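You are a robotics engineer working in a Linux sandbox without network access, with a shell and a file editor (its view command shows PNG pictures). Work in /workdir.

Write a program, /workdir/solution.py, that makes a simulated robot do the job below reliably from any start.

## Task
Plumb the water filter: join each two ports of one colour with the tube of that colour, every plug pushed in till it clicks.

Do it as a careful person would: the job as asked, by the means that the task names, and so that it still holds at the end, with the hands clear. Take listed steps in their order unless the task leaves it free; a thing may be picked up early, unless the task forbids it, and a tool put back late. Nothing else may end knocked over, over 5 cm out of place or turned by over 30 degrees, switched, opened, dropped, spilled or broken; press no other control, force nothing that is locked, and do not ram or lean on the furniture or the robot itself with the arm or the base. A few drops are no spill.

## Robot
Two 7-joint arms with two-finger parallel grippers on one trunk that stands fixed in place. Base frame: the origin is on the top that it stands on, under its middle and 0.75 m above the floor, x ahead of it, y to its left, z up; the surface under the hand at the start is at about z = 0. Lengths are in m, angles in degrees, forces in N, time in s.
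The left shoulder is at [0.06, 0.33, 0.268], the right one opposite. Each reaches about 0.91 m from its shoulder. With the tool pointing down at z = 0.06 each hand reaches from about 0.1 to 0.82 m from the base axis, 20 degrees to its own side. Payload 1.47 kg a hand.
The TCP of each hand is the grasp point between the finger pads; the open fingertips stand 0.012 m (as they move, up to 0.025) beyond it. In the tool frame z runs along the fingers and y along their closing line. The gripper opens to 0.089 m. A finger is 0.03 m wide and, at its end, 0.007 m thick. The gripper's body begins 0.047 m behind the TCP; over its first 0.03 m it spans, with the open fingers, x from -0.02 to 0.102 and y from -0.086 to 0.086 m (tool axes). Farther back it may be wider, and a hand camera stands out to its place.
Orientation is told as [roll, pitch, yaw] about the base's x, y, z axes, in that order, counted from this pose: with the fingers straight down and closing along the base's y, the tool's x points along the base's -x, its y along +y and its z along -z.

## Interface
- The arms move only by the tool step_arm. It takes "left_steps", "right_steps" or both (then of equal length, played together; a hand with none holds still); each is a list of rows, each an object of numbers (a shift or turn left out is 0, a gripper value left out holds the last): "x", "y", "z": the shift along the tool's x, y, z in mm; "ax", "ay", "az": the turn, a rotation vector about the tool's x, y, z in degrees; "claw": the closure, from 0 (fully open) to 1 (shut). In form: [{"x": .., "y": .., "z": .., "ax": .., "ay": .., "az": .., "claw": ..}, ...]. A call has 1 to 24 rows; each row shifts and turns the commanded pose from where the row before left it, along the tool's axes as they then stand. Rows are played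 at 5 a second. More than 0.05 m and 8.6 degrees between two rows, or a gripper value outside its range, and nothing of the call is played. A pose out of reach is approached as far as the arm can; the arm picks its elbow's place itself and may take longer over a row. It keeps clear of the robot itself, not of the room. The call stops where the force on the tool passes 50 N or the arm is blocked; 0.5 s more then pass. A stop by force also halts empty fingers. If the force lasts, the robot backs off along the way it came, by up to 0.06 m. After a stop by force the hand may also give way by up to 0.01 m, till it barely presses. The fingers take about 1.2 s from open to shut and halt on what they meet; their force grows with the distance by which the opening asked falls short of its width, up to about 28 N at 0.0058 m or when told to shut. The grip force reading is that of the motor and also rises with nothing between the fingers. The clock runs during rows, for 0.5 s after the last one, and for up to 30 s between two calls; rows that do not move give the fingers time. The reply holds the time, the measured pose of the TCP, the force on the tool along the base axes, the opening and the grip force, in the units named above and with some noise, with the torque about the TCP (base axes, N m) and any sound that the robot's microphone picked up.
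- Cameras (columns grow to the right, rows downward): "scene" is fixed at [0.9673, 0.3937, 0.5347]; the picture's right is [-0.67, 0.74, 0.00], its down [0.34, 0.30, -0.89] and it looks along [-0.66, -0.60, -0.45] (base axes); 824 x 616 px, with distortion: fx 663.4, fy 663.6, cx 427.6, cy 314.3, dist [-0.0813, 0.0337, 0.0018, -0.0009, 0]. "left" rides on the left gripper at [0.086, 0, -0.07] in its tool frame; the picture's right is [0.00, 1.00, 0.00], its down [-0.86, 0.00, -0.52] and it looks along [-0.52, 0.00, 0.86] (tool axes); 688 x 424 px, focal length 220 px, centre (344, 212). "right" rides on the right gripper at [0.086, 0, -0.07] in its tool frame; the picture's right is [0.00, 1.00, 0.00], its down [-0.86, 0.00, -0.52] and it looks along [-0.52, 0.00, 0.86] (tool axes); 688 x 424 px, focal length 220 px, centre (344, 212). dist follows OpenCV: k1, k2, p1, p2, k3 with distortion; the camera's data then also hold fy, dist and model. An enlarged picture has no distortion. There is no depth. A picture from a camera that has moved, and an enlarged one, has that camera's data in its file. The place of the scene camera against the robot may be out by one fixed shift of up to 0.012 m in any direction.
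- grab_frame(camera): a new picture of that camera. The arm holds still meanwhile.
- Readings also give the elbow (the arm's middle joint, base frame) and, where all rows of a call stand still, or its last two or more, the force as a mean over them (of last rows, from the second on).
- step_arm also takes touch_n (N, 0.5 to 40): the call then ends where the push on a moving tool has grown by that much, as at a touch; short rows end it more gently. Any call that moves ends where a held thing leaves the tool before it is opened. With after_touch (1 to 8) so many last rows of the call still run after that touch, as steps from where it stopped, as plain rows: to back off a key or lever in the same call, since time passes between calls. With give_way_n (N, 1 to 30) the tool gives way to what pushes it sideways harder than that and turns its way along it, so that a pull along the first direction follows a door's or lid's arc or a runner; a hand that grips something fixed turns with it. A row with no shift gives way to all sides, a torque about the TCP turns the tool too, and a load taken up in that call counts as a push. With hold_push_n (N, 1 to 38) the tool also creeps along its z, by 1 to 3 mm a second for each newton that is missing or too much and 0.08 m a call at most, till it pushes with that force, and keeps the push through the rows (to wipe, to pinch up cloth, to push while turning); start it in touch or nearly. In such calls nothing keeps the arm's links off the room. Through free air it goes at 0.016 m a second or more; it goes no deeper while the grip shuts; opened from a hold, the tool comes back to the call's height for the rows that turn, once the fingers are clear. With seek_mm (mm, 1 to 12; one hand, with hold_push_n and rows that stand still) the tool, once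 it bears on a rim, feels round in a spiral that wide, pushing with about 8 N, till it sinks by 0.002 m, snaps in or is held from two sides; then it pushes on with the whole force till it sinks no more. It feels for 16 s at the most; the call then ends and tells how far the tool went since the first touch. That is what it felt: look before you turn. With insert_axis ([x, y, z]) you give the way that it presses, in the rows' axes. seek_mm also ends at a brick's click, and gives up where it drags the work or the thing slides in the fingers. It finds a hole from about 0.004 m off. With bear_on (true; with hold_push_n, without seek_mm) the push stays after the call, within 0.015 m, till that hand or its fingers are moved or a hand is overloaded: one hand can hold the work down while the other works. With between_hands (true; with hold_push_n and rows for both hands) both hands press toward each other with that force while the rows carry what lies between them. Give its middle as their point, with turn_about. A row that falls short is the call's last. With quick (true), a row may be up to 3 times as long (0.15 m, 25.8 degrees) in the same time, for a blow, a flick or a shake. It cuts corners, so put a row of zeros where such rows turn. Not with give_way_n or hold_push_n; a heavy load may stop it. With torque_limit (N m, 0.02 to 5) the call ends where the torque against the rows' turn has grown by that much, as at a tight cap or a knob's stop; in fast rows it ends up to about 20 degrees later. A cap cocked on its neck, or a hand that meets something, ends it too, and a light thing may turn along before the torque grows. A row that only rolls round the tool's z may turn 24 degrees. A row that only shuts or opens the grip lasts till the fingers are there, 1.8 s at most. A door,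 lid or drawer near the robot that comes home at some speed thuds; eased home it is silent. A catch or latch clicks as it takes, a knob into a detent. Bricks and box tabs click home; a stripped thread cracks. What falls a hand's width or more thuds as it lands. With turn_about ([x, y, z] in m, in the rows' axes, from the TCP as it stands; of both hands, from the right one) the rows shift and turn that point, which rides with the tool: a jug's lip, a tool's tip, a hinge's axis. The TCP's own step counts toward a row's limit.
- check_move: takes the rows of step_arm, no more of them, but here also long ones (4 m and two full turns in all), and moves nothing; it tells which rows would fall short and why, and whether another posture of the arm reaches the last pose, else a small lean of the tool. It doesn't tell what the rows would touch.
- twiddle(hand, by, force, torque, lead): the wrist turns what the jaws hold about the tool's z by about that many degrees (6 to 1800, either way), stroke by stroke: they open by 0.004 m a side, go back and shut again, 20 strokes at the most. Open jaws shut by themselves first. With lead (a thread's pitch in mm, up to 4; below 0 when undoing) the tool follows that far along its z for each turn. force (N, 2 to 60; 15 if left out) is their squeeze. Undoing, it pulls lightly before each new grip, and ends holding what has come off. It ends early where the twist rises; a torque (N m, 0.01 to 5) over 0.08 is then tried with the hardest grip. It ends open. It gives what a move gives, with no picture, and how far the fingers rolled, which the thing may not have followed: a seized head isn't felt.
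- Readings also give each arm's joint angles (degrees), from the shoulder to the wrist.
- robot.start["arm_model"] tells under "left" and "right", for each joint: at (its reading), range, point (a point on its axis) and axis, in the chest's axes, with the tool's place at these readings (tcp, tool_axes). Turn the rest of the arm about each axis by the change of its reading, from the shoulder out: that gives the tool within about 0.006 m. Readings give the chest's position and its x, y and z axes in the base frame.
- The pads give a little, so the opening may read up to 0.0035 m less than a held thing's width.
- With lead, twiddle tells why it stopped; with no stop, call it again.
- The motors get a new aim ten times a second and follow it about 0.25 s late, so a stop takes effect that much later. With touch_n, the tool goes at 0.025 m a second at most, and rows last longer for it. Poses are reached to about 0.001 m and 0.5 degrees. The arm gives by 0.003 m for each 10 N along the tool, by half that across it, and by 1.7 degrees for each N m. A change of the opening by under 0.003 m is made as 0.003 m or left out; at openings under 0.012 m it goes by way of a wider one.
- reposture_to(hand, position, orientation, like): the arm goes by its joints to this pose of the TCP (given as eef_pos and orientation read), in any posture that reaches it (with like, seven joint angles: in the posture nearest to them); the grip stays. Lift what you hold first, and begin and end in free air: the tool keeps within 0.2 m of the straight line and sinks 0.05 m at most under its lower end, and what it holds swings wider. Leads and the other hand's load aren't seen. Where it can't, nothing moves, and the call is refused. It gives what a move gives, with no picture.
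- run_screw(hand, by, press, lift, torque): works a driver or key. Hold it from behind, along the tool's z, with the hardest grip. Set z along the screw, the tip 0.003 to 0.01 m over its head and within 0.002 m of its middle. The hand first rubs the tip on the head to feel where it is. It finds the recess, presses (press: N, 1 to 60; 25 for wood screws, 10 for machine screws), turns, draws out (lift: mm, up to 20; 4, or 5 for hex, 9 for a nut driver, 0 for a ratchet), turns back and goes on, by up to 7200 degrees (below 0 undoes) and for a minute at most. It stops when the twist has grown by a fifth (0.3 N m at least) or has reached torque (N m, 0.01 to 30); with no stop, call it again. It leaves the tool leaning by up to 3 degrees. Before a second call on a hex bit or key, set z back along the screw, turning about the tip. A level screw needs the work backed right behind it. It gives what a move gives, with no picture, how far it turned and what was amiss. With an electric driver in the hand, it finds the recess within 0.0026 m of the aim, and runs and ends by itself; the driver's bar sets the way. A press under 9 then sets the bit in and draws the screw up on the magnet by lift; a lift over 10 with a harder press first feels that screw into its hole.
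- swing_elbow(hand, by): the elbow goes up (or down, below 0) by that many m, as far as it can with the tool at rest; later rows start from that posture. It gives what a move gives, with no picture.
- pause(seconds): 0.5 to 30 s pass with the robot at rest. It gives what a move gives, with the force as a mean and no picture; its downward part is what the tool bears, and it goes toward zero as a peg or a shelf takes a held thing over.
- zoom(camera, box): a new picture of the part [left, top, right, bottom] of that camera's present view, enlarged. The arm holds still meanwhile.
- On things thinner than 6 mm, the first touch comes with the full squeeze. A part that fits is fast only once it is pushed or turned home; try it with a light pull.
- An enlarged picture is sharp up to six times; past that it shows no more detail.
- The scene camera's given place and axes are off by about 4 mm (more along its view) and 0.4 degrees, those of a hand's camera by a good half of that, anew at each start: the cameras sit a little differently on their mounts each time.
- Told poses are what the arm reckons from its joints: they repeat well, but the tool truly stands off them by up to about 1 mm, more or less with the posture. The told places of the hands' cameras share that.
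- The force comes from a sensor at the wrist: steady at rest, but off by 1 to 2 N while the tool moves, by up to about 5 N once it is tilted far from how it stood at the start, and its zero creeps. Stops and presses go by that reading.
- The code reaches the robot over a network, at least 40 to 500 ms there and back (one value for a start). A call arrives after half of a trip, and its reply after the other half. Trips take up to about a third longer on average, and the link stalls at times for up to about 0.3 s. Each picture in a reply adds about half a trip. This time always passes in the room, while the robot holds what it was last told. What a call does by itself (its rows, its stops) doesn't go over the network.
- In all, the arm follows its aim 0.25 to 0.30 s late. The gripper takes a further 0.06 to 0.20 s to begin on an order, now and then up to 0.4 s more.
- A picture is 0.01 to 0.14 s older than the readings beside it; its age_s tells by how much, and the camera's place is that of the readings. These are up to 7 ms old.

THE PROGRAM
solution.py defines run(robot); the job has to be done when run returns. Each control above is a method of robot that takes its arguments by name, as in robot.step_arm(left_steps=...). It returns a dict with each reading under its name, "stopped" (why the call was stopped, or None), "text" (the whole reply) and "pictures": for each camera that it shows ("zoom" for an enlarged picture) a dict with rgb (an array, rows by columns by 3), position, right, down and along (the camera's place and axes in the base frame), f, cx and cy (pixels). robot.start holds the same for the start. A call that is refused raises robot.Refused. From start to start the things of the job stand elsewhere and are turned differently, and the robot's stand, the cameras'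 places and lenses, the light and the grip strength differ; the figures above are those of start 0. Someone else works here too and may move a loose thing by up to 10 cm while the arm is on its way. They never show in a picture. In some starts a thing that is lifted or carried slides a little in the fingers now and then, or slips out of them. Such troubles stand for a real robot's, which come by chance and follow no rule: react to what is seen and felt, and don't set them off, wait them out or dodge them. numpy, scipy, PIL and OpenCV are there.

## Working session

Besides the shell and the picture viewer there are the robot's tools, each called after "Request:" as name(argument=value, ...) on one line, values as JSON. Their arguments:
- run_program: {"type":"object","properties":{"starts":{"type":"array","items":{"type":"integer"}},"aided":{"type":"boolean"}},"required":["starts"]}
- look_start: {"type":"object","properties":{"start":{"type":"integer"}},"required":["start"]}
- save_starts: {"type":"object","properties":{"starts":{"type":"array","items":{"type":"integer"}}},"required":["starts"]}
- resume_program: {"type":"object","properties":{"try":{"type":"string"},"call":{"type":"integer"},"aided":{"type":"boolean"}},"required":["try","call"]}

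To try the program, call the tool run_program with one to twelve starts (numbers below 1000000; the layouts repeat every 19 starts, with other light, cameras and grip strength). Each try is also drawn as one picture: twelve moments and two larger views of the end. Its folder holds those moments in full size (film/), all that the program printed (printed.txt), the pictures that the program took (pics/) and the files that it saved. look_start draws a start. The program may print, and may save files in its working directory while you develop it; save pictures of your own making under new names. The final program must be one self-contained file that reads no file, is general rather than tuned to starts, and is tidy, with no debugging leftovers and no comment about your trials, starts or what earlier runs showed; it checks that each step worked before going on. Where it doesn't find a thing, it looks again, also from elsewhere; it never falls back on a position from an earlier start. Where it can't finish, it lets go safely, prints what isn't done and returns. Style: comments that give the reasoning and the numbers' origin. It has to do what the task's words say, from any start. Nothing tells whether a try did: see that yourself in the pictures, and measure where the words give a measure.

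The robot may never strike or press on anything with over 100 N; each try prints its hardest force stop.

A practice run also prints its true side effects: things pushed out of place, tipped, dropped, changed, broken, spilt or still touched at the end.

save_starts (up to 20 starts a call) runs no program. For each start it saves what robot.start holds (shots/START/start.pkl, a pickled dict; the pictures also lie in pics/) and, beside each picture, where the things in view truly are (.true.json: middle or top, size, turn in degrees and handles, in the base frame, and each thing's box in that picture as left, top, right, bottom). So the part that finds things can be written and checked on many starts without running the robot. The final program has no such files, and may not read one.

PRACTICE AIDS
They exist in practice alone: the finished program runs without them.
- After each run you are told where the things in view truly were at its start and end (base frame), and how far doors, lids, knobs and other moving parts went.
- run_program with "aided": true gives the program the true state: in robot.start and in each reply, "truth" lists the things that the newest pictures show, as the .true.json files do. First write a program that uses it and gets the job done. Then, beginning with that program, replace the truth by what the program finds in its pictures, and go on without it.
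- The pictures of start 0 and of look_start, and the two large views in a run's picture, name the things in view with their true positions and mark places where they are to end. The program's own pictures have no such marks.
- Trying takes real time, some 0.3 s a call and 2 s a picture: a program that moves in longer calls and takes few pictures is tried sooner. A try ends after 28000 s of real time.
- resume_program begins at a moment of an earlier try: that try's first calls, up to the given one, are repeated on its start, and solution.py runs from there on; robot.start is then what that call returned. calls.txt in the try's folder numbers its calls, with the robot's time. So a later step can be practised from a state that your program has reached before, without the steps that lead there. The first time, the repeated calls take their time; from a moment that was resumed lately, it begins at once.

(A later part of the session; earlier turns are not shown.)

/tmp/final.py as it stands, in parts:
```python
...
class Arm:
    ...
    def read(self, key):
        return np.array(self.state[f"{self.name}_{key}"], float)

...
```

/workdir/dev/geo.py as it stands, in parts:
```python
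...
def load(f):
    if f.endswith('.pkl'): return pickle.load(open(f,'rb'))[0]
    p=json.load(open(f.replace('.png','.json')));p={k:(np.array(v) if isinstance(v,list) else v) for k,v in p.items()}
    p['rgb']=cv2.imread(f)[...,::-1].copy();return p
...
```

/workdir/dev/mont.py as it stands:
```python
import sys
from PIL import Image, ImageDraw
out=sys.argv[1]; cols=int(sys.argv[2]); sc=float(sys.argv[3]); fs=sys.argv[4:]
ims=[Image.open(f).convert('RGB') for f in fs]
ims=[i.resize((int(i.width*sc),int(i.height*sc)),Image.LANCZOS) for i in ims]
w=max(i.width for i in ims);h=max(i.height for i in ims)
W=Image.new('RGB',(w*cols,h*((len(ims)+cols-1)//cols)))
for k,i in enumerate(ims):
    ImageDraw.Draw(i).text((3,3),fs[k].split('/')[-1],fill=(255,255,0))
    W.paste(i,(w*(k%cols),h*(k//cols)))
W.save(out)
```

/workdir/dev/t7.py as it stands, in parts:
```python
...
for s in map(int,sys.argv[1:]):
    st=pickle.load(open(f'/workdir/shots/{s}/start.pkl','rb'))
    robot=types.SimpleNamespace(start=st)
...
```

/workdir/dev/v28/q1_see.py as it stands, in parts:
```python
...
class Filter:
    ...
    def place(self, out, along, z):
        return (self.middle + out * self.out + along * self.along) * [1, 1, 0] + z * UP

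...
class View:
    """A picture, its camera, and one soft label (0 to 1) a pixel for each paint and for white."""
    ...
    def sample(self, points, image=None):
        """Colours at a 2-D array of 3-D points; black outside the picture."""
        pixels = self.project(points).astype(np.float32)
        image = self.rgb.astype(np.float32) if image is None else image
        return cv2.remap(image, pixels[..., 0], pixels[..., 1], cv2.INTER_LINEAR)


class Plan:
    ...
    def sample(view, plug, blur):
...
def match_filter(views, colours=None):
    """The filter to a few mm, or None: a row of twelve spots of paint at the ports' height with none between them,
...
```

```bash
cd /workdir; sed -n 244,420p dev/q4_job.py
```

```text
    def look_over(self):
        """A last, closer look at all plugs from about 23 degrees off the vertical, in case one has come unlatched."""
        unit = self.filter
        self.rig.move({arm: [(unit.place(0.02, arm.side * 3 * PORT_PITCH, 0.28), unit.angle, 15.0)]
                       for arm in self.arms})
        left, right = (arm.look(PORTS_BOX) for arm in self.arms)
        self.locate_filter([left, right])
        for port in range(PORTS):
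            if stem_shows(left if port_along(port) > 0 else right, self.filter, port):
                self.unsure.add(port)

    # -- Deciding -----------------------------------------------------------------------------------------------------
    #
    # Costs share one scale: about 0.25 for one more round of work, and 1 for a grip that is unlikely to succeed.

    def obstacles(self, tubes):
        return cKDTree(np.concatenate([NOWHERE] + [tube.cells for tube in tubes]))

    def others(self, tube):
        return self.obstacles(other for other in self.tubes if other is not tube)

    def covers(self, arm, point, reach):
        """Whether the point is within that level distance of the shoulder and clear of the other, waiting hand."""
        return np.linalg.norm((point - arm.shoulder)[:2]) < reach and arm.side * self.filter.local(point)[1] > -0.22

    def serves(self, arm, port):
        """Whether the arm can lower a hanging tube to this port: at most three ports into the other arm's half."""
        before = self.filter.port(port) + self.filter.out * 0.05
        return arm.side * port_along(port) > -0.18 and self.covers(arm, before, HIGH_REACH + 0.02)

    def direct(self, point, port):
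        """Whether one arm can take a plug from this point to the port."""
        return any(self.serves(arm, port) and self.covers(arm, point, LOW_REACH) for arm in self.arms)

    def failed(self, plug):
        """How often a grip has failed on this plug where it lies now."""
        return sum(other.colour == plug.colour and np.linalg.norm((other.middle - plug.middle)[:2]) < 0.012
                   for other in self.failures)

    def rested(self, tube, along, within):
        """How often the tube has been laid down about there, so that a place that didn't help is given up."""
        return sum(colour == tube.colour and abs(rest - along) < within for colour, rest in self.rests)

    def difficulty(self, plug):
        """From 0 for a plug that lies free; from 1 on, as after two failed grips, it isn't tried."""
        return 5 * plug.clutter + 0.4 * plug.roofed + max(0.85 - plug.score, 0) + 0.6 * self.failed(plug)

    def next_tube(self):
        """(tube, port) to be handled now; the port is None where the tube has to be moved aside.
        A half-joined tube comes first. Of tubes that are in the way, the topmost goes first."""
        handicap = dict.fromkeys(range(PORTS), 0.4)
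        for tube in self.tubes:
            for plug in tube.plugs:
                port = tube.port_for(plug)
                handicap[port] = 0.3 * min(self.difficulty(plug), 1) + 0.2 * (not self.direct(plug.middle, port))
        begun = [tube for tube in self.tubes if len(tube.open) == 1]
        self.order = [(tube, tube.open[0], port_along(np.array(tube.ports))) for tube in begun]
        self.order += best_order(self.tubes, handicap)
        log("   order", " ".join(f"{COLOURS[t.colour][0]}{p}" for t, p, _ in self.order))
        if not self.order:
            raise Retry("a tube is not seen")
        first, port, zone = self.order[0]
        loose = [tube for tube, _, _ in self.order if len(tube.open) == 2]
        blockers = [tube for tube in loose if tube.blocks(first, zone)]
        if begun or not blockers:
            return first, port
        tube = blockers[-1]
        for _ in loose:
            tube = next((upper for upper in loose if upper in tube.under and tube not in upper.under), tube)
        return tube, None

    def waiting_places(self, tube):
        """[(cost, (out, along))], the best first, for the free plug of a half-joined tube."""
        places = landings(tube.mate(tube.open[0]), tube.open[0], self.others(tube))
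        return sorted((cost + 0.3 * self.rested(tube, spot[1], 0.005), spot) for cost, spot in places)

    def resting_place(self, arm, tube, side):
        """(cost, (out, along)) of the best place for this arm to lay a loose tube down by the plug on that side:
        near its port, clear of other tubes, and out of the zones of those that are to be joined before it."""
        rank = [step[0] for step in self.order].index(tube)
        port, obstacles = self.order[rank][1], self.others(tube)
        # Lying on a tube costs most where that one is needed earlier.
        prices = {other: 0.15 for other in self.tubes if not other.open}
        prices.update({step[0]: 0.6 if index < rank else 0.3 for index, step in enumerate(self.order) if index != rank})
        first, seam = self.filter.local(np.array([self.bench[0], self.seam]))[1]
        options = [(np.inf, (0.1, 0.0))]
        # The margins keep the trailing plug on the table, and the wide open hand off the wall.
        for along in np.arange(first + 0.11, self.wall - 0.12 - TRAIL * (side < 0), 0.01):
            beside = along - side * TRAIL
            low, high = min(along, beside) - 0.025, max(along, beside) + 0.025
            shared = 0.05 * abs(along - port_along(port)) + 0.3 * self.rested(tube, along, 0.03)
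            shared += 0.2 * (min(abs(along - seam), abs(beside - seam)) < 0.025)
            shared += sum(0.25 if index else 2.0 for index, (_, _, zone) in enumerate(self.order[:rank])
                          if low < zone[1] and high > zone[0])
            for out in (0.06, 0.085, 0.11, 0.135, 0.16):
                point = self.filter.place(out, along, 0.0)
                if self.covers(arm, point, HIGH_REACH + 0.03):
                    cost = shared + 0.3 * abs(out - 0.085) + (0.2 if rank else 2.0) * (not self.direct(point, port))
                    cost += crowding(obstacles, footprint((out, along)))
                    cost += 0.3 * crowding(obstacles, footprint((out, beside)))
                    cost += sum(prices[other] for other in prices if other.lies_in(low, high, out - 0.03, out + 0.2))
                    options.append((cost, (out, along)))
        return min(options)

    def hand_is_clear(self, position, angle, lean):
        """Clear of the wall, of the filter's body and of its canisters, which stand 0.03 m back and 0.24 m high."""
        points = position + HAND @ tool_axes(angle, lean).T
        (out, along), z = self.filter.local(points), points[:, 2]
        low = ((out < 0.004) & (z < TOP_Z + 0.005)) | ((out < -0.026) & (z < 0.24))
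        return not ((low & (np.abs(along) < HALF_LENGTH + 0.03)) | (along > self.wall - 0.015)).any()

    def grasp_pose(self, plug, angle):
        """Square to the plug, or turned and leaning up to 9 degrees off if the hand clears the filter only so.
        The fingertips end 6 mm under the plug's axis, just over the bench."""
        square = LEAN + np.clip(-plug.pitch, -20, 15)
        for share in np.linspace(0, 1, 5):
            turned = angle - share * np.clip(wrap(angle - self.filter.angle), -9, 9)
            lean = square + share * max(LEAN + 9 - square, 0)
            position = plug.middle + plug.back * GRIP_BACK - tool_axes(turned, lean)[:, 2] * (FINGERTIP - 0.006)
            if self.hand_is_clear(position, turned, lean):
                break
        return position, turned, lean

    def stem_pose(self, plug, angle):
        """Upright over the stem, with the fingers' rear edges 6.5 mm before the plug's body."""
        return (plug.middle - plug.back * (BODY / 2 + 0.0215)) * [1, 1, 0] + UP * (FINGERTIP + 0.001), angle, 0.0

    def close_looks(self, plug, angle):
        """Two poses over the plug, 44 mm apart, for a stereo pair."""
        above = plug.middle * [1, 1, 0] + heading(angle) * 0.012 + UP * 0.1
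        return [(above + heading(angle + 90) * side, angle, 8.0) for side in (-0.022, 0.022)]

    def approach(self, arm, plug, turn, pose_for):
        """The hand's angle for taking the plug, `turn` degrees from the plug's own; None if it can't.
        The wrist turns a little over 160 degrees either way from the arm's bearing."""
        bearing = arm.bearing(plug.middle)
        angle = bearing + wrap(plug.angle + turn - bearing)
        poses = self.close_looks(plug, angle) + [pose_for(plug, angle)]
        if abs(angle - bearing) < 160 and all(self.hand_is_clear(*pose) for pose in poses) and arm.reaches(*poses):
            return angle
        return None

    # -- Taking up and laying down ------------------------------------------------------------------------------------
    #
    # A touch is 3 N: the force reading is off by up to 2 N while the tool moves.

    def close_views(self, arm, plug, angle):
        views = []
        arm.grip(OPEN_GAP)
        for pose in self.close_looks(plug, angle):
            arm.move(pose)
            views.append(arm.look(CLOSE_BOX))
        return views

    def inspect(self, arm, plug, angle):
        """The plug's exact pose, from close above. It may lie on other tubes, so several heights are tried; of two
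        plugs side by side, the one nearer to the surveyed pose is meant."""
        views, near = self.close_views(arm, plug, angle), []
        for height in np.arange(REST_Z, 0.04, 0.006):
            near += find_plugs(self.table_plan(views, height, plug.middle - 0.07, plug.middle + 0.07), plug.colour)
        for other in near:
            other.score -= 4 * np.linalg.norm((other.tip - plug.tip)[:2]) + abs(wrap(other.angle - plug.angle)) / 300
        best = max(near, key=lambda other: other.score, default=None)
        if best is None or best.score < 0.5 or np.linalg.norm((best.middle - plug.middle)[:2]) > 0.03:
            raise Retry("the plug is no longer where it was seen")
        log("   score", best.score * 100)
        return fit_plug(views, best, self.filter)

    def reach_down(self, arm, pose):
        """Lowers the open fingers to the pose, by feel from above the joined plugs; gives how far short they end."""
        above = max(0.08 - pose[0][2], 0.02)
        arm.move((pose[0] + UP * above, *pose[1:]), within=0.001)
        arm.feel(pose[0] - UP * 0.0015 - arm.aim, 3.0, creep=0.006)
        log("   down", bool(self.state["stopped"]), (arm.position - pose[0]) * 1000, "z", arm.position[2] * 1000, arm.force)
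        return arm.position[2] - pose[0][2]
```

```bash
cd /workdir; sed -n 420,576p dev/q4_job.py; cat dev/q3_plan.py
```

```text
    def check_hold(self, arm):
        if not self.held_gap[0] < arm.gap < self.held_gap[1]:
            log("   gap", arm.gap * 1000)
            raise Retry("the fingers do not hold what they should")

    def grasp(self, arm, plug, pose):
        """Takes a plug by its body. More than 3.5 mm short (and a leaning finger's corner meets the bench sooner),
        the fingers would not reach under its axis. Shutting, they centre it between them."""
        if self.reach_down(arm, pose) > 0.0035 + 0.015 * abs(np.sin(np.radians(pose[2]))):
            raise Retry("a finger came down on something")
        arm.grip(0.0)
        middle, back = (arm.axes.T @ vector * [1, 0, 1] for vector in (plug.middle - arm.position, plug.back))
        back /= np.linalg.norm(back)
        self.held, self.held_gap = (plug.colour, middle - back * (BODY / 2 + STEM), back), PLUG_GAP
        log("   gap", arm.gap * 1000, "held", middle * 1000, arm.force)

    def pinch(self, arm, pose, gap):
        """Takes a stem or the tube itself, from that opening."""
        arm.grip(gap)
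        self.reach_down(arm, pose)
        arm.grip(0.002)
        log("   gap", arm.gap * 1000)
        self.held_gap = TUBE_GAP
        self.check_hold(arm)

    def lift(self, arm):
        """Backs a little away from the filter first: a lying stem can be under its front edge."""
        away = self.filter.out * np.clip(0.06 - self.filter.local(arm.aim)[0], 0, 0.02)
        above = (arm.aim + away) * [1, 1, 0] + UP * LOW_Z
        arm.move(arm.shifted(away + UP * 0.002), (above, arm.angle, arm.lean), step=0.02)

    def pick(self, arm, plug, angle):
        self.failures.append(plug)  # until it is safely in the air
        seen = self.inspect(arm, plug, angle)
        log("   close", self.tell(seen), "z", seen.middle[2] * 1000, "pitch", seen.pitch)
        self.grasp(arm, seen, self.grasp_pose(seen, angle + wrap(seen.angle - plug.angle)))
        self.check_hold(arm)
        self.lift(arm)
        self.check_hold(arm)
        self.failures.pop()

    def carry(self, arm, spot):
        """Takes a loose tube, hanging from one plug, over the others; ends low over the spot. On the way down the
        hand moves 0.04 m out, which draws the trailing plug out straight with its tip towards the filter."""
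        def high(point):
            offset = (point - arm.shoulder) * [1, 1, 0]
            return arm.shoulder * [1, 1, 0] + offset * min(HIGH_REACH / np.linalg.norm(offset), 1) + UP * HIGH_Z

        unit = self.filter
        start, over = np.maximum(unit.flat(arm.aim), (0.06, -np.inf)), unit.place(*spot, 0.0) - unit.out * 0.04
        # A tube weighs next to nothing, so a pull that grows to a latch's strength means that it is caught.
        caught = arm.feel(high(unit.place(*start, 0.0)) - arm.aim, 10.0, step=0.02)
        log("   high", arm.force, arm.gap * 1000)
        if "held thing left" in self.state["text"]:
            raise Retry("the tube slipped from the fingers")
        if caught:
            self.lay_down(arm, start, arm.angle - unit.angle)
            raise Retry("the tube is caught on something")
        self.check_hold(arm)
        arm.glide(high(over), unit.angle, LEAN)
        self.check_hold(arm)
        arm.glide(over + UP * 0.23, unit.angle, LEAN, step=0.015)
        arm.glide(unit.place(*spot, LOW_Z), unit.angle, LEAN, step=0.02)
        self.check_hold(arm)

    def lay_down(self, arm, spot, skew=0.0):
        """Lowers what is held till it or the fingertips touch, and lets go."""
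        point, angle = self.filter.place(*spot, 0.0), self.filter.angle + skew
        arm.move((point + UP * LOW_Z, angle, LEAN), (point + UP * 0.075, angle, LEAN), step=0.02)
        arm.feel(-UP * 0.05, 3.0, creep=0.009)
        log("   laid z", arm.position[2] * 1000)
        arm.grip(OPEN_GAP)

    def set_aside(self, arm, tube, spot):
        """Lays the held plug down. That of a half-joined tube is turned as it would come to rest by itself;
        laid square, it would slide off to the filter's foot."""
        self.rests.append((tube.colour, spot[1]))
        if len(tube.open) == 2:
            self.carry(arm, spot)
            self.lay_down(arm, spot)
        else:
            self.lay_down(arm, (max(spot[0] + 0.01, 0.05), spot[1]), splay(spot[1] - tube.anchor))

    def withdraw(self):
        """Both hands let go and rise; what a broken-off step has left in the air is first laid down. The fingers
        back out from under the filter's edge, and open wide just over the arcs, so that no tube stays on them."""
        holding, self.held_gap = self.held_gap, None
        for arm in sorted(self.arms, key=lambda arm: arm.gap):  # the hand that steadies the filter goes last
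            arm.relax()
            if holding and 0.003 < arm.gap < 0.017 and arm.aim[2] > 0.07:
                spot = np.maximum(self.filter.flat(arm.aim), (0.06, -np.inf))
                log("!! laying down what is held")
                self.lay_down(arm, spot, arm.angle - self.filter.angle)
            if arm.gap < OPEN_GAP - 0.004:
                arm.grip(OPEN_GAP)
            if arm.aim[2] < 0.2 and self.filter:
                out = self.filter.local(arm.aim)[0]
                away = self.filter.out * np.clip(0.026 - out, 0, 0.012) * (arm.aim[2] < TOP_Z)
                clear = arm.aim * [1, 1, 0] + self.filter.out * max(0.075 - out, 0)
                arm.move(arm.shifted(away), arm.shifted(away + UP * 0.05),
                         (clear + UP * max(arm.aim[2] + 0.05, 0.12), arm.angle, arm.lean), step=0.025)
                arm.grip(FULL_GAP)
                arm.move((clear + UP * 0.24, arm.angle, arm.lean))
            elif arm.gap < FULL_GAP - 0.01:
                arm.grip(FULL_GAP)

    # -- Plugging in --------------------------------------------------------------------------------------------------

    def held_plug(self, arm):
        colour, tip, back = self.held
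        middle, back = arm.position + arm.axes @ (tip + back * (BODY / 2 + STEM)), arm.axes @ back
        return Plug(colour, middle, angle_of(back), np.degrees(np.arcsin(back[2])))

    def measure_held(self, arm, on_face):
        """Corrects the held plug's pose in the hand from where its tip is seen. One picture gives no depth. But the
        views from above fixed the plug's place along its axis well and its pitch least well, so the tip is taken to
        be off across that axis, by a tilt about the body's rear. A tip that rests on the face has its depth from it."""
        view, plug = arm.look(HELD_BOX), self.held_plug(arm)
        shift, match = find_tip(view, plug)
        if match < 0.6 or np.linalg.norm(shift) > 0.005:  # that would be a tilt of over 12 degrees
            log("   tip match", match * 100, shift * 1000)
            raise Retry("the plug has slid in the fingers")
        plane = (self.filter.middle, self.filter.out) if on_face else (plug.tip, plug.back)
        tip = view.on_plane(view.project(plug.tip + shift), *plane)
        back = arm.axes.T @ (plug.middle + plug.back * BODY / 2 - tip) * [1, 0, 1]
        self.held = plug.colour, arm.axes.T @ (tip - arm.position), back / np.linalg.norm(back)
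        log("   in hand", self.held[1] * 1000, "tip moved", (tip - plug.tip) * 1000, "match", int(match * 100), "gap", arm.gap * 1000, "pitch", plug.pitch, self.held_plug(arm).pitch, "lean", arm.lean)

    def facing(self, port, distance):
        """The hand's pose that has the held plug square to the port, its tip `distance` from the face. The aim is
        0.7 mm high, by which the tip as felt lies under the tip as seen."""
        _, tip, back = self.held
        angle, lean = self.filter.angle, float(np.clip(np.degrees(np.arctan2(-back[2], back[0])), 0, 30))
        goal = self.filter.port(port) + UP * 0.0007 + self.filter.out * distance
        return goal - tool_axes(angle, lean) @ tip, angle, lean

    def hover(self, arm, pose):
        """Goes over that pose and finds the ports afresh, from there or else from nearer to the filter's middle."""
        above = pose[0] * [1, 1, 0] + UP * LOW_Z, *pose[1:]
        arm.move(above, step=0.02)
        if not self.locate_filter([arm.look()]):
            inward = -np.sign(self.filter.local(arm.aim)[1]) * self.filter.along
            arm.move(arm.shifted(inward * 0.04 + (self.filter.out + UP) * 0.02), step=0.02)
            if not self.locate_filter([arm.look()]):
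                raise Retry("the ports are not seen")
            arm.move(above, step=0.02)

    def steady(self, arm, port):
        """A latch takes about 15 N. Pushed near its middle the filter stands that; pushed near an end it would
        turn, so this arm's open hand bears on its top with 20 N, as far from the working hand as it reaches."""
        unit, along = self.filter, port_along(port)
        if arm.side * along > -0.12:
            return
        spot = unit.place(-0.02, np.clip(along - 0.25 * np.sign(along), -0.06, 0.03), TOP_Z + 0.03)
        arm.move((spot + UP * 0.18 + unit.out * 0.04, unit.angle, 0.0), (spot, unit.angle, 0.0))
        rest = arm.force[2]


# ---------------------------------------------------------------------------------------------------------------------
# The order of work
#
# Joined tubes hang in arcs before the ports and cross each other, and the fingers can't reach down between them.
# So loose tubes are cleared from under an arc before it is made, and while a tube's first plug goes in, its second
# is set down where no arc lies over it.

TRAIL = 0.072  # a tube is a springy U: lifted by one plug, it sets the other down this far to the side
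# (out, aside of the first plug's port) at which the second plug stays put; from elsewhere the tube springs back.
LANDINGS = ((0.05, 0.1), (0.056, 0.115), (0.042, 0.085), (0.068, 0.13), (0.03, 0.056), (0.078, 0.145), (0.085, 0.162))
NOWHERE = np.array([[9.0, 9.0]])  # keeps a set of obstacles from being empty


def arc(port, mate):
    """Points (out, along) of a joined tube. Tubes of 0.33 m stand out 0.135 m in a pointed arch between ports
    four apart and 0.175 m in a square U between neighbours."""
    half = abs(port_along(mate) - port_along(port)) / 2
    depth = np.sqrt(max(0.141 ** 2 - (0.85 * half) ** 2, 0.05 ** 2))
    out = (BODY + COLLAR + depth) * np.sin(np.linspace(0, np.pi / 2, 60))
    width = half * np.sqrt(1 - ramp(out - BODY - COLLAR, 0, depth) ** (2 * PORT_PITCH / half))
    return np.concatenate([np.c_[out, port_along((port + mate) / 2) + side * width] for side in (-1, 1)])


def footprint(spot, skew=0.0):
    """Points (out, along) on the axis of a plug that lies at `spot`, over the width of the fingers."""
    return np.array(spot) + np.array([[-0.012], [0.005], [0.022]]) * heading(skew)[:2]


def crowding(obstacles, points):
    """From 0 where the fingers have room at these points to 1 where they have none. Open for a plug, they stand
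    0.018 m out at their tips and 0.03 m at an arc's height."""
    return float(ramp(obstacles.query(points)[0].min(), 0.045, 0.02))


def splay(aside):
    """The turn of a half-joined tube's free plug that lies this far aside of the joined one: square at the U's own
    width, and 25 degrees off at 0.1 m."""
    return -550 * (aside - np.copysign(0.055, aside))


def landings(port, mate, obstacles):
    """[(crowding, (out, along))], the best first: places for a tube's second plug to wait while its first is in
    `port`. It hangs tip down at first, and touches the bench 0.03 m farther out than where the hand comes down."""
    way, options = np.sign(mate - port), []
    for out, aside in LANDINGS:
        along = port_along(port) + way * aside
        points = np.r_[footprint((out, along), splay(way * aside)), [[max(out, 0.06) + 0.03, along]]]
        options.append((crowding(obstacles, points) + 0.01 * len(options), (out, along)))
    return sorted(options)


class Tube:
    """One tube as a survey shows it: its free plugs, its cells (out, along), and the tubes that it lies under."""

    def __init__(self, colour, ports, joined):
        self.colour, self.ports = colour, ports
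        self.open = [port for port in ports if port not in joined]
        self.plugs, self.cells, self.under = [], np.empty((0, 2)), set()

    def mate(self, port):
        return sum(self.ports) - port

    @property
    def anchor(self):
        """Where along the filter a half-joined tube is held."""
        return port_along(self.mate(self.open[0]))

    def port_for(self, plug):
        """The plug on the left of the U goes to the left port, so that the tube ends without a twist."""
        return self.open[-1] if plug.side > 0 else self.open[0]

    def lies_in(self, low, high, near=-np.inf, far=0.18):
        """Whether more than a few mm of it (8 cells of 2 x 2 mm) lie in that box, by default as far out as an arc."""
        return ((self.cells > (near, low)) & (self.cells < (far, high))).all(1).sum() > 8

    def free_end(self):
        """The cell that lies farthest, going along the tube, from its joined plug or else from its far bend.
        Steps of 18 mm bridge the places where another tube hides it."""
        start = (0.0, self.anchor) if len(self.open) == 1 else self.cells[self.cells[:, 0].argmax()]
        tree = cKDTree(self.cells)
        way = dijkstra(tree.sparse_distance_matrix(tree, 0.018).tocsr(), indices=tree.query(start)[1])
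        return self.cells[np.nan_to_num(way, posinf=0.0).argmax()]

    def blocks(self, tube, zone):
        return self is not tube and (self in tube.under or self.lies_in(*zone))


def best_order(tubes, handicap):
    """[(tube, its first port, its zone)] for the loose tubes, such that few have to be moved aside (0.25 each)
    and each second plug can wait clear of the tubes joined before it (up to 1 where it can't). The zone is the
    stretch along the filter that has to be free for it. Six tubes have 720 orders, few enough to try them all."""
    loose = [tube for tube in tubes if len(tube.open) == 2 and len(tube.cells)]

    @lru_cache(None)
    def option(tube, port, done):
        arcs = cKDTree(np.concatenate([NOWHERE] + [arc(*other.ports) for other in done]))
        cost, spot = landings(port, tube.mate(port), arcs)[0]
        ends = *map(port_along, tube.ports), spot[1]
        zone = min(ends) - 0.028, max(ends) + 0.028
        return cost + handicap[port], zone, frozenset(other for other in loose if other.blocks(tube, zone)) - done

    best = np.inf, []
    for order in permutations(loose):
        total, steps, done, moved = 0.0, [], frozenset(tube for tube in tubes if len(tube.open) < 2), set()
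        for tube in order:
            options = {port: option(tube, port, done) for port in tube.ports}
            cost, port = min((cost + 0.25 * len(blockers - moved), port)
                             for port, (cost, _, blockers) in options.items())
            total += cost * (1.1 - 0.02 * len(steps))  # of equal orders, the one that begins easily
            steps.append((tube, port, options[port][1]))
            done, moved = done | {tube}, moved | options[port][2]
        if total < best[0]:
            best = total, steps
    return best[1]
```

```bash
cd /workdir; ls runs/029_start100/film runs/029_start110/film; ls runs/029_start100/pics | head -60; python3 dev/mont.py /tmp/m137.png 3 0.6 runs/029_start100/film/0[012]_* runs/029_start110/film/0[123]_*
```

```text
runs/029_start100/film:
00_0s.png
01_31s.png
02_86s.png
03_129s.png
04_208s.png
05_296s.png
06_458s.png
07_627s.png
08_781s.png
09_917s.png
10_1132s.png
11_1287s.png

runs/029_start110/film:
00_0s.png
01_50s.png
02_87s.png
03_155s.png
04_221s.png
05_355s.png
06_492s.png
07_714s.png
08_840s.png
09_1046s.png
10_1225s.png
11_1479s.png
000_left.json
000_left.png
000_right.json
000_right.png
000_scene.json
000_scene.png
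001_scene.json
001_scene.png
006_zoom.json
006_zoom.png
007_zoom.json
007_zoom.png
010_left.json
010_left.png
012_left.json
012_left.png
015_left.json
015_left.png
017_left.json
017_left.png
021_right.json
021_right.png
023_right.json
023_right.png
026_right.json
026_right.png
028_right.json
028_right.png
032_zoom.json
032_zoom.png
033_zoom.json
033_zoom.png
043_zoom.json
043_zoom.png
044_zoom.json
044_zoom.png
047_zoom.json
047_zoom.png
048_zoom.json
048_zoom.png
053_zoom.json
053_zoom.png
055_zoom.json
055_zoom.png
077_zoom.json
077_zoom.png
078_zoom.json
078_zoom.png
081_zoom.json
081_zoom.png
082_zoom.json
082_zoom.png
087_zoom.json
087_zoom.png
089_zoom.json
089_zoom.png
111_zoom.json
111_zoom.png
112_zoom.json
112_zoom.png
```

```bash
cd /workdir; python3 dev/mont.py /tmp/m137.png 3 0.75 runs/029_start100/film/0[234]_* runs/029_start110/film/0[345]_*
```

```text
(no output)
```

View /tmp/m137.png

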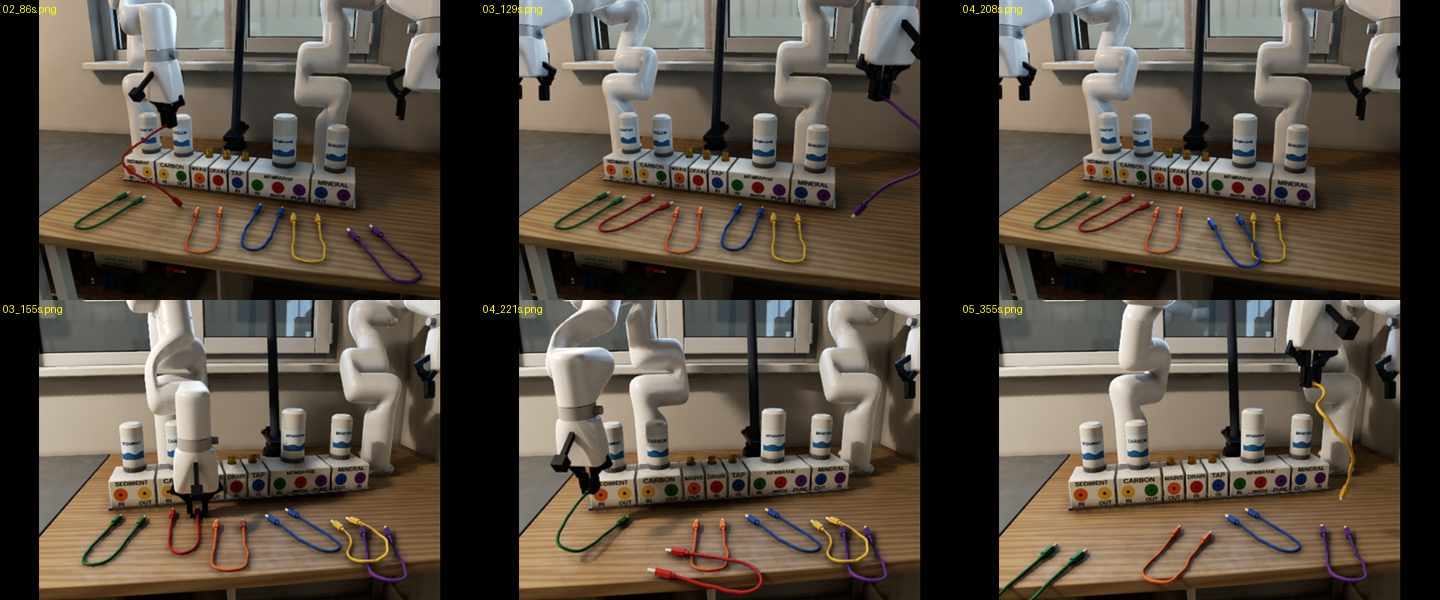

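```bash
cd /workdir; ls shots | head -40; ls shots/0 shots/0/pics 2>/dev/null; python3 - <<'E'
import json,glob
f=sorted(glob.glob('shots/*/pics/*scene*.true.json'))
print(len(f)); d=json.load(open(f[0])); print(json.dumps(d)[:1500])
E
sed -n 1,140p dev/q1_see.py
```

```text
0
1
10
11
12
13
14
15
16
17
18
2
3
4
5
6
7
8
9
shots/0:
pics
start.pkl

shots/0/pics:
000_left.json
000_left.png
000_left.true.json
000_right.json
000_right.png
000_right.true.json
000_scene.json
000_scene.png
000_scene.true.json
19
{"time_s": 0.0, "things": [{"name": "green tube", "centre": [0.634, -0.363, 0.003], "corners": [[0.7, -0.372, 0.001], [0.694, -0.336, 0.001], [0.551, -0.346, 0.007], [0.561, -0.405, 0.007]], "top_z": 0.007, "box": [137, 373, 245, 441]}, {"name": "green plug", "centre": [0.533, -0.409, 0.007], "size": [0.015, 0.013, 0.043], "yaw": 99.0, "tilt": 90, "foot_top_z": [0.0, 0.013], "box": [214, 360, 242, 378]}, {"name": "green plug", "centre": [0.524, -0.35, 0.007], "size": [0.015, 0.013, 0.043], "yaw": 99.0, "tilt": 90, "foot_top_z": [0.0, 0.013], "box": [242, 371, 270, 391]}, {"name": "red tube", "centre": [0.48, -0.38, 0.01], "corners": [[0.538, -0.393, 0.018], [0.527, -0.344, 0.016], [0.398, -0.366, 0.007], [0.41, -0.425, 0.007]], "top_z": 0.019, "box": [231, 334, 319, 378]}, {"name": "red plug", "centre": [0.383, -0.431, 0.007], "size": [0.015, 0.013, 0.043], "yaw": 102.0, "tilt": 90, "foot_top_z": [0.0, 0.013], "box": [287, 321, 310, 338]}, {"name": "red plug", "centre": [0.371, -0.372, 0.007], "size": [0.015, 0.013, 0.043], "yaw": 102.0, "tilt": 90, "foot_top_z": [0.0, 0.013], "box": [315, 330, 338, 347]}, {"name": "orange tube", "centre": [0.577, -0.219, 0.005], "corners": [[0.635, -0.232, 0.003], [0.62, -0.176, 0.003], [0.493, -0.208, 0.006], [0.511, -0.275, 0.006]], "top_z":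 0.007, "box": [237, 394, 339, 467]}, {"name": "orange plug", "centre": [0.466, -0.215, 0.007], "size": [0.015, 0.013, 0.043], "yaw": -75.0, "tilt": 92, "foot_top_z": [0.0, 0.015], "box": [334, 387, 358
"""Plumbs the water filter: six coloured tubes, twelve push-fit plugs.

The job goes in rounds. Each round begins with empty hands and a fresh survey through the hands' cameras, and then
handles one thing: a plug goes into its port, or a tube that is in the way is laid aside. So a slip, or a thing that
someone has moved, costs one round and no more. A plug counts as joined once its click has been heard; at the end
all plugs are looked at from close by, and any whose stem still shows is pushed again.

Units are m, degrees and N. Places on the bench are mostly given as (out, along): from the middle of the row of
ports, out of the filter's face and along it to the robot's left.
"""

from functools import cached_property, lru_cache
from itertools import permutations

import cv2
import numpy as np
from scipy.optimize import least_squares, linear_sum_assignment
from scipy.sparse.csgraph import dijkstra
from scipy.spatial import cKDTree
from scipy.spatial.transform import Rotation

# The filter, as measured on it: one row of ports, each in a coloured disc, on a white face that looks away from
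# the robot. Where it stands, and which port has which colour, is read from the pictures.
PORTS = 12
PORT_PITCH = 0.058
PORT_Z, TOP_Z = 0.041, 0.081
HALF_LENGTH = 0.36
DISC_R = 0.017

# A plug from its tip back, as (length, radius): a white stem, then body, collar and tube in the tube's colour.
STEM, STEM_R = 0.015, 0.00315
BODY, BODY_R = 0.028, 0.007
COLLAR, COLLAR_R = 0.006, 0.0045
TUBE_R = 0.0028
# The same as cylinders (from, to, radius) along the plug's axis, counted from the middle of its body.
PARTS = ((-BODY / 2 - STEM, -BODY / 2, STEM_R), (-BODY / 2, BODY / 2, BODY_R),
         (BODY / 2, BODY / 2 + COLLAR, COLLAR_R), (BODY / 2, BODY / 2 + 0.03, TUBE_R))
REST_Z = 0.0068  # the axis of a plug that lies on a flat of its six-sided body
ARC_Z = 0.034  # a joined tube is stiff enough to sag only 7 mm from its ports

# The bench's wood in neutral light, as shares of red, green and blue. It serves as the white balance.
WOOD = np.array([0.425, 0.333, 0.242], np.float32)
WOOD_HUE = 28.5
# The paints' hues after that balance. Orange and yellow lie on either side of the wood.
HUES = {"red": (-22, 8.5), "orange": (8.5, WOOD_HUE), "yellow": (WOOD_HUE, 70), "green": (85, 175),
        "blue": (203, 243), "purple": (250, 310)}
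COLOURS = list(HUES)
WHITE = len(COLOURS)  # the index of the label for white, after those of the paints

UP = np.array([0.0, 0.0, 1.0])


def heading(angle):
    """Level unit vector, `angle` degrees from the base's x."""
    angle = np.radians(angle)
    return np.stack([np.cos(angle), np.sin(angle), np.zeros_like(angle)], -1)


def angle_of(vector):
    return float(np.degrees(np.arctan2(vector[1], vector[0])))


def wrap(angle):
    return (angle + 180.0) % 360.0 - 180.0


def ramp(x, low, high):
    """A soft threshold: 0 at `low`, 1 at `high`."""
    return np.clip((x - low) / (high - low), 0, 1)


def disc(size):
    return cv2.getStructuringElement(cv2.MORPH_ELLIPSE, (size, size))


def spots(along, across):
    """A grid of level offsets, from mm along and across a thing."""
    return np.array([(a, b) for a in along for b in across]) / 1000


class Plug:
    """The pose of a plug's body, or of a piece of tube. `angle` and `pitch` point from the tip to the tube."""

    def __init__(self, colour, middle, angle, pitch=0.0, score=0.0):
        self.colour, self.middle, self.angle, self.pitch, self.score = colour, np.array(middle), angle, pitch, score
        # A survey adds: how much lies beside its body, beside its stem and over it (0 to 1), and its side of the U.
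        self.clutter = self.stem_clutter = self.roofed = self.side = 0.0

    @property
    def back(self):
        return heading(self.angle) * np.cos(np.radians(self.pitch)) + UP * np.sin(np.radians(self.pitch))

    @property
    def tip(self):
        return self.middle - self.back * (BODY / 2 + STEM)


class Filter:
    """The filter's pose: the middle of its row of ports, and the way that its face looks."""

    def __init__(self, x, y, angle, z=PORT_Z):
        self.middle, self.angle = np.array([x, y, z]), angle
        self.out, self.along = heading(angle), heading(angle + 90)

    def port(self, index):
        return self.middle + port_along(np.asarray(index))[..., None] * self.along

    def place(self, out, along, z):
        return (self.middle + out * self.out + along * self.along) * [1, 1, 0] + z * UP

    def local(self, point):
        return (point - self.middle) @ self.out, (point - self.middle) @ self.along

    def flat(self, points):
        return np.stack(self.local(points), -1)

    def fills(self, view, pixels):
        """Which of the pixels have the filter, or the 2 mm before its foot, on their line of sight."""
        out, along = self.local(np.array([view.on_plane(pixels, UP * z, UP) for z in (0.0, TOP_Z)]))
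        return ((out < 0.002) & (np.abs(along) < HALF_LENGTH)).any(0)


def port_along(port):
    return (port - (PORTS - 1) / 2) * PORT_PITCH


# ---------------------------------------------------------------------------------------------------------------------
# Pictures


def saturation(rgb):
    """The 12 grey levels in the divisor keep the grain of dark places from counting as colour."""
    top = rgb.max(-1)
    return (top - rgb.min(-1)) / (top + 12.0)


def wood_balance(rgb):
    """Gains that give the brown pixels of a picture the wood's own colour."""
    pixels = cv2.blur(rgb, (5, 5))[::5, ::5].reshape(-1, 3).astype(np.float32)
    red, green, blue = pixels.T
```

```bash
cd /workdir; cat > dev/t24.py <<'E'
import pickle, sys, json, numpy as np, cv2
exec(open('dev/q1_see.py').read())
tiles=[]
for s in range(19):
    st=pickle.load(open(f'shots/{s}/start.pkl','rb'))
    v=View(st['pictures']['scene'])
    u=match_filter([v])
    outs=np.arange(-0.05,0.55,0.003); al=np.arange(-0.8,0.7,0.003)
    P=np.array([[u.place(o,a,0.0) for a in al] for o in outs])
    im=np.clip(v.sample(P),0,255).astype(np.uint8).copy()
    for o,c in ((0.16,(0,255,0)),(0.34,(255,0,0))):
        im[np.abs(outs-o).argmin()]=c
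    th=json.load(open(f'shots/{s}/pics/000_scene.true.json'))['things']
    far=max(max(c[0] for c in t['corners']) for t in th if 'corners' in t and 'tube' in t['name'])
    cv2.putText(im,f"{s} x{u.middle[0]:.2f} a{u.angle:.0f} far{far:.2f}",(5,15),0,0.5,(255,255,0),1)
    tiles.append(im)
tiles.append(tiles[0]*0)
cv2.imwrite('/tmp/m138.png',np.vstack([np.hstack(tiles[i*4:i*4+4]) for i in range(5)])[...,::-1])
E
python3 dev/t24.py
```

```text
(no output)
```

View /tmp/m138.png

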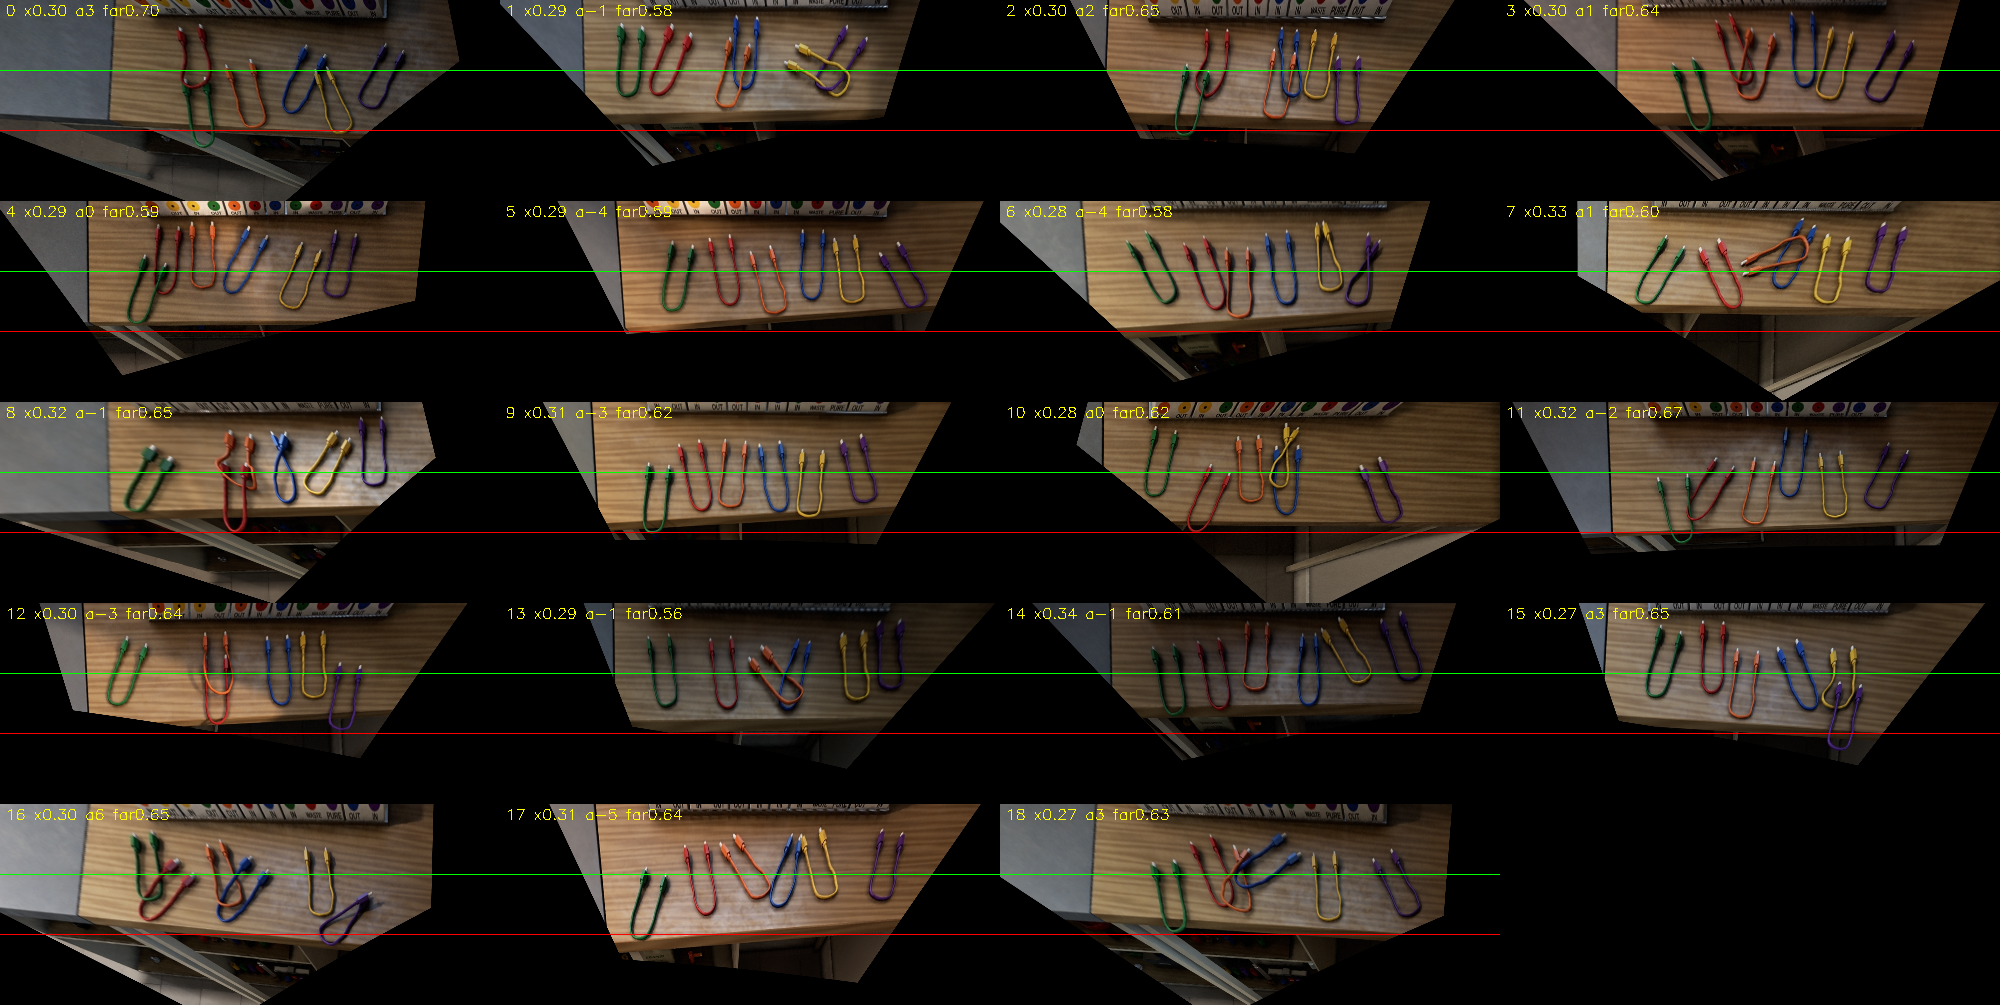

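```bash
cd /workdir; grep -h '^>>' runs/02[1-9]_start*/log.txt | grep -o 'to \[ *[0-9.]*' | sed 's/\[ */ /' | sort | uniq -c | sort -k3 -n; grep -h 'shift to' runs/02[1-9]_start*/log.txt | head -40; grep -h '^>> stem' runs/02[1-9]_start*/log.txt | head -30
```

```text
      4 to  60.
    142 to  85.
      1 to  135.
      3 to  160.
   shift to 85.0 367.8
   shift to 85.0 -455.5
   shift to 85.0 -455.4
   shift to -89.0 [ 69.5 -89.3] turn 26.2 cost 4.0
   shift to -172.0 [  98.7 -158.2] turn -4.0 cost 160.0
   shift to -143.0 [  80.5 -142.6] turn -19.9 cost 152.5
   shift to 85.0 -608.4
   shift to -176.0 [  86.6 -186.2] turn 5.3 cost 175.0
   shift to -205.0 [  77.9 -205.4] turn 21.4 cost 180.9
   shift to 85.0 -461.6
   shift to 85.0 24.7
   shift to -176.0 [  86.  -186.1] turn 4.9 cost 158.2
   shift to -205.0 [  80.5 -205.4] turn 13.4 cost 178.2
   shift to 85.0 -446.0
   shift to 85.0 -455.0
>> stem o d101 s381 a17 q0.97 left to 85.0 -189.7
>> stem o d106 s359 a2 q0.95 left to 85.0 440.0
>> stem p d129 s312 a-37 q0.94 left to 85.0 206.7
>> stem p d121 s185 a38 q0.94 left to 85.0 246.6
>> stem p d231 s288 a-34 q0.92 left to 85.0 369.9
>> stem p d117 s372 a-4 q0.98 left to 85.0 409.5
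>> stem o d116 s-55 a-22 q0.95 right to 85.0 -604.5
>> stem p d127 s315 a-37 q0.94 left to 85.0 199.8
>> stem p d118 s181 a38 q0.94 left to 85.0 229.9
>> stem b d91 s71 a-15 q0.94 left to 85.0 33.1
>> stem b d91 s67 a-15 q0.94 left to 85.0 32.9
>> stem b d91 s39 a25 q0.94 left to 85.0 103.1
>> stem b d87 s59 a-15 q0.92 left to 85.0 32.9
>> stem b d91 s37 a30 q0.93 left to 85.0 102.9
>> stem y d82 s-448 a-7 q0.90 right to 85.0 -357.7
>> stem o d120 s6 a46 q0.95 right to 85.0 -625.1
>> stem o d113 s-648 a40 q0.93 right to 85.0 -318.1
>> stem o d121 s-58 a-23 q0.95 right to 85.0 -610.2
>> stem p d129 s312 a-37 q0.95 left to 85.0 200.4
>> stem p d123 s182 a38 q0.95 left to 85.0 240.3
>> stem b d91 s72 a-14 q0.95 left to 85.0 24.5
>> stem y d82 s-461 a-1 q0.94 right to 85.0 -361.4
>> stem p d233 s290 a-35 q0.93 left to 85.0 378.4
>> stem p d119 s384 a-5 q0.95 left to 85.0 408.6
>> stem o d115 s-54 a-21 q0.94 right to 85.0 -604.9
>> stem p d130 s313 a-37 q0.96 left to 85.0 199.3
>> stem p d122 s181 a43 q0.94 left to 85.0 238.9
>> stem b d95 s8 a10 q0.97 left to 85.0 -5.5
>> stem b d91 s71 a-14 q0.95 left to 85.0 25.5
>> stem b d90 s-461 a9 q0.95 right to 85.0 33.6
```

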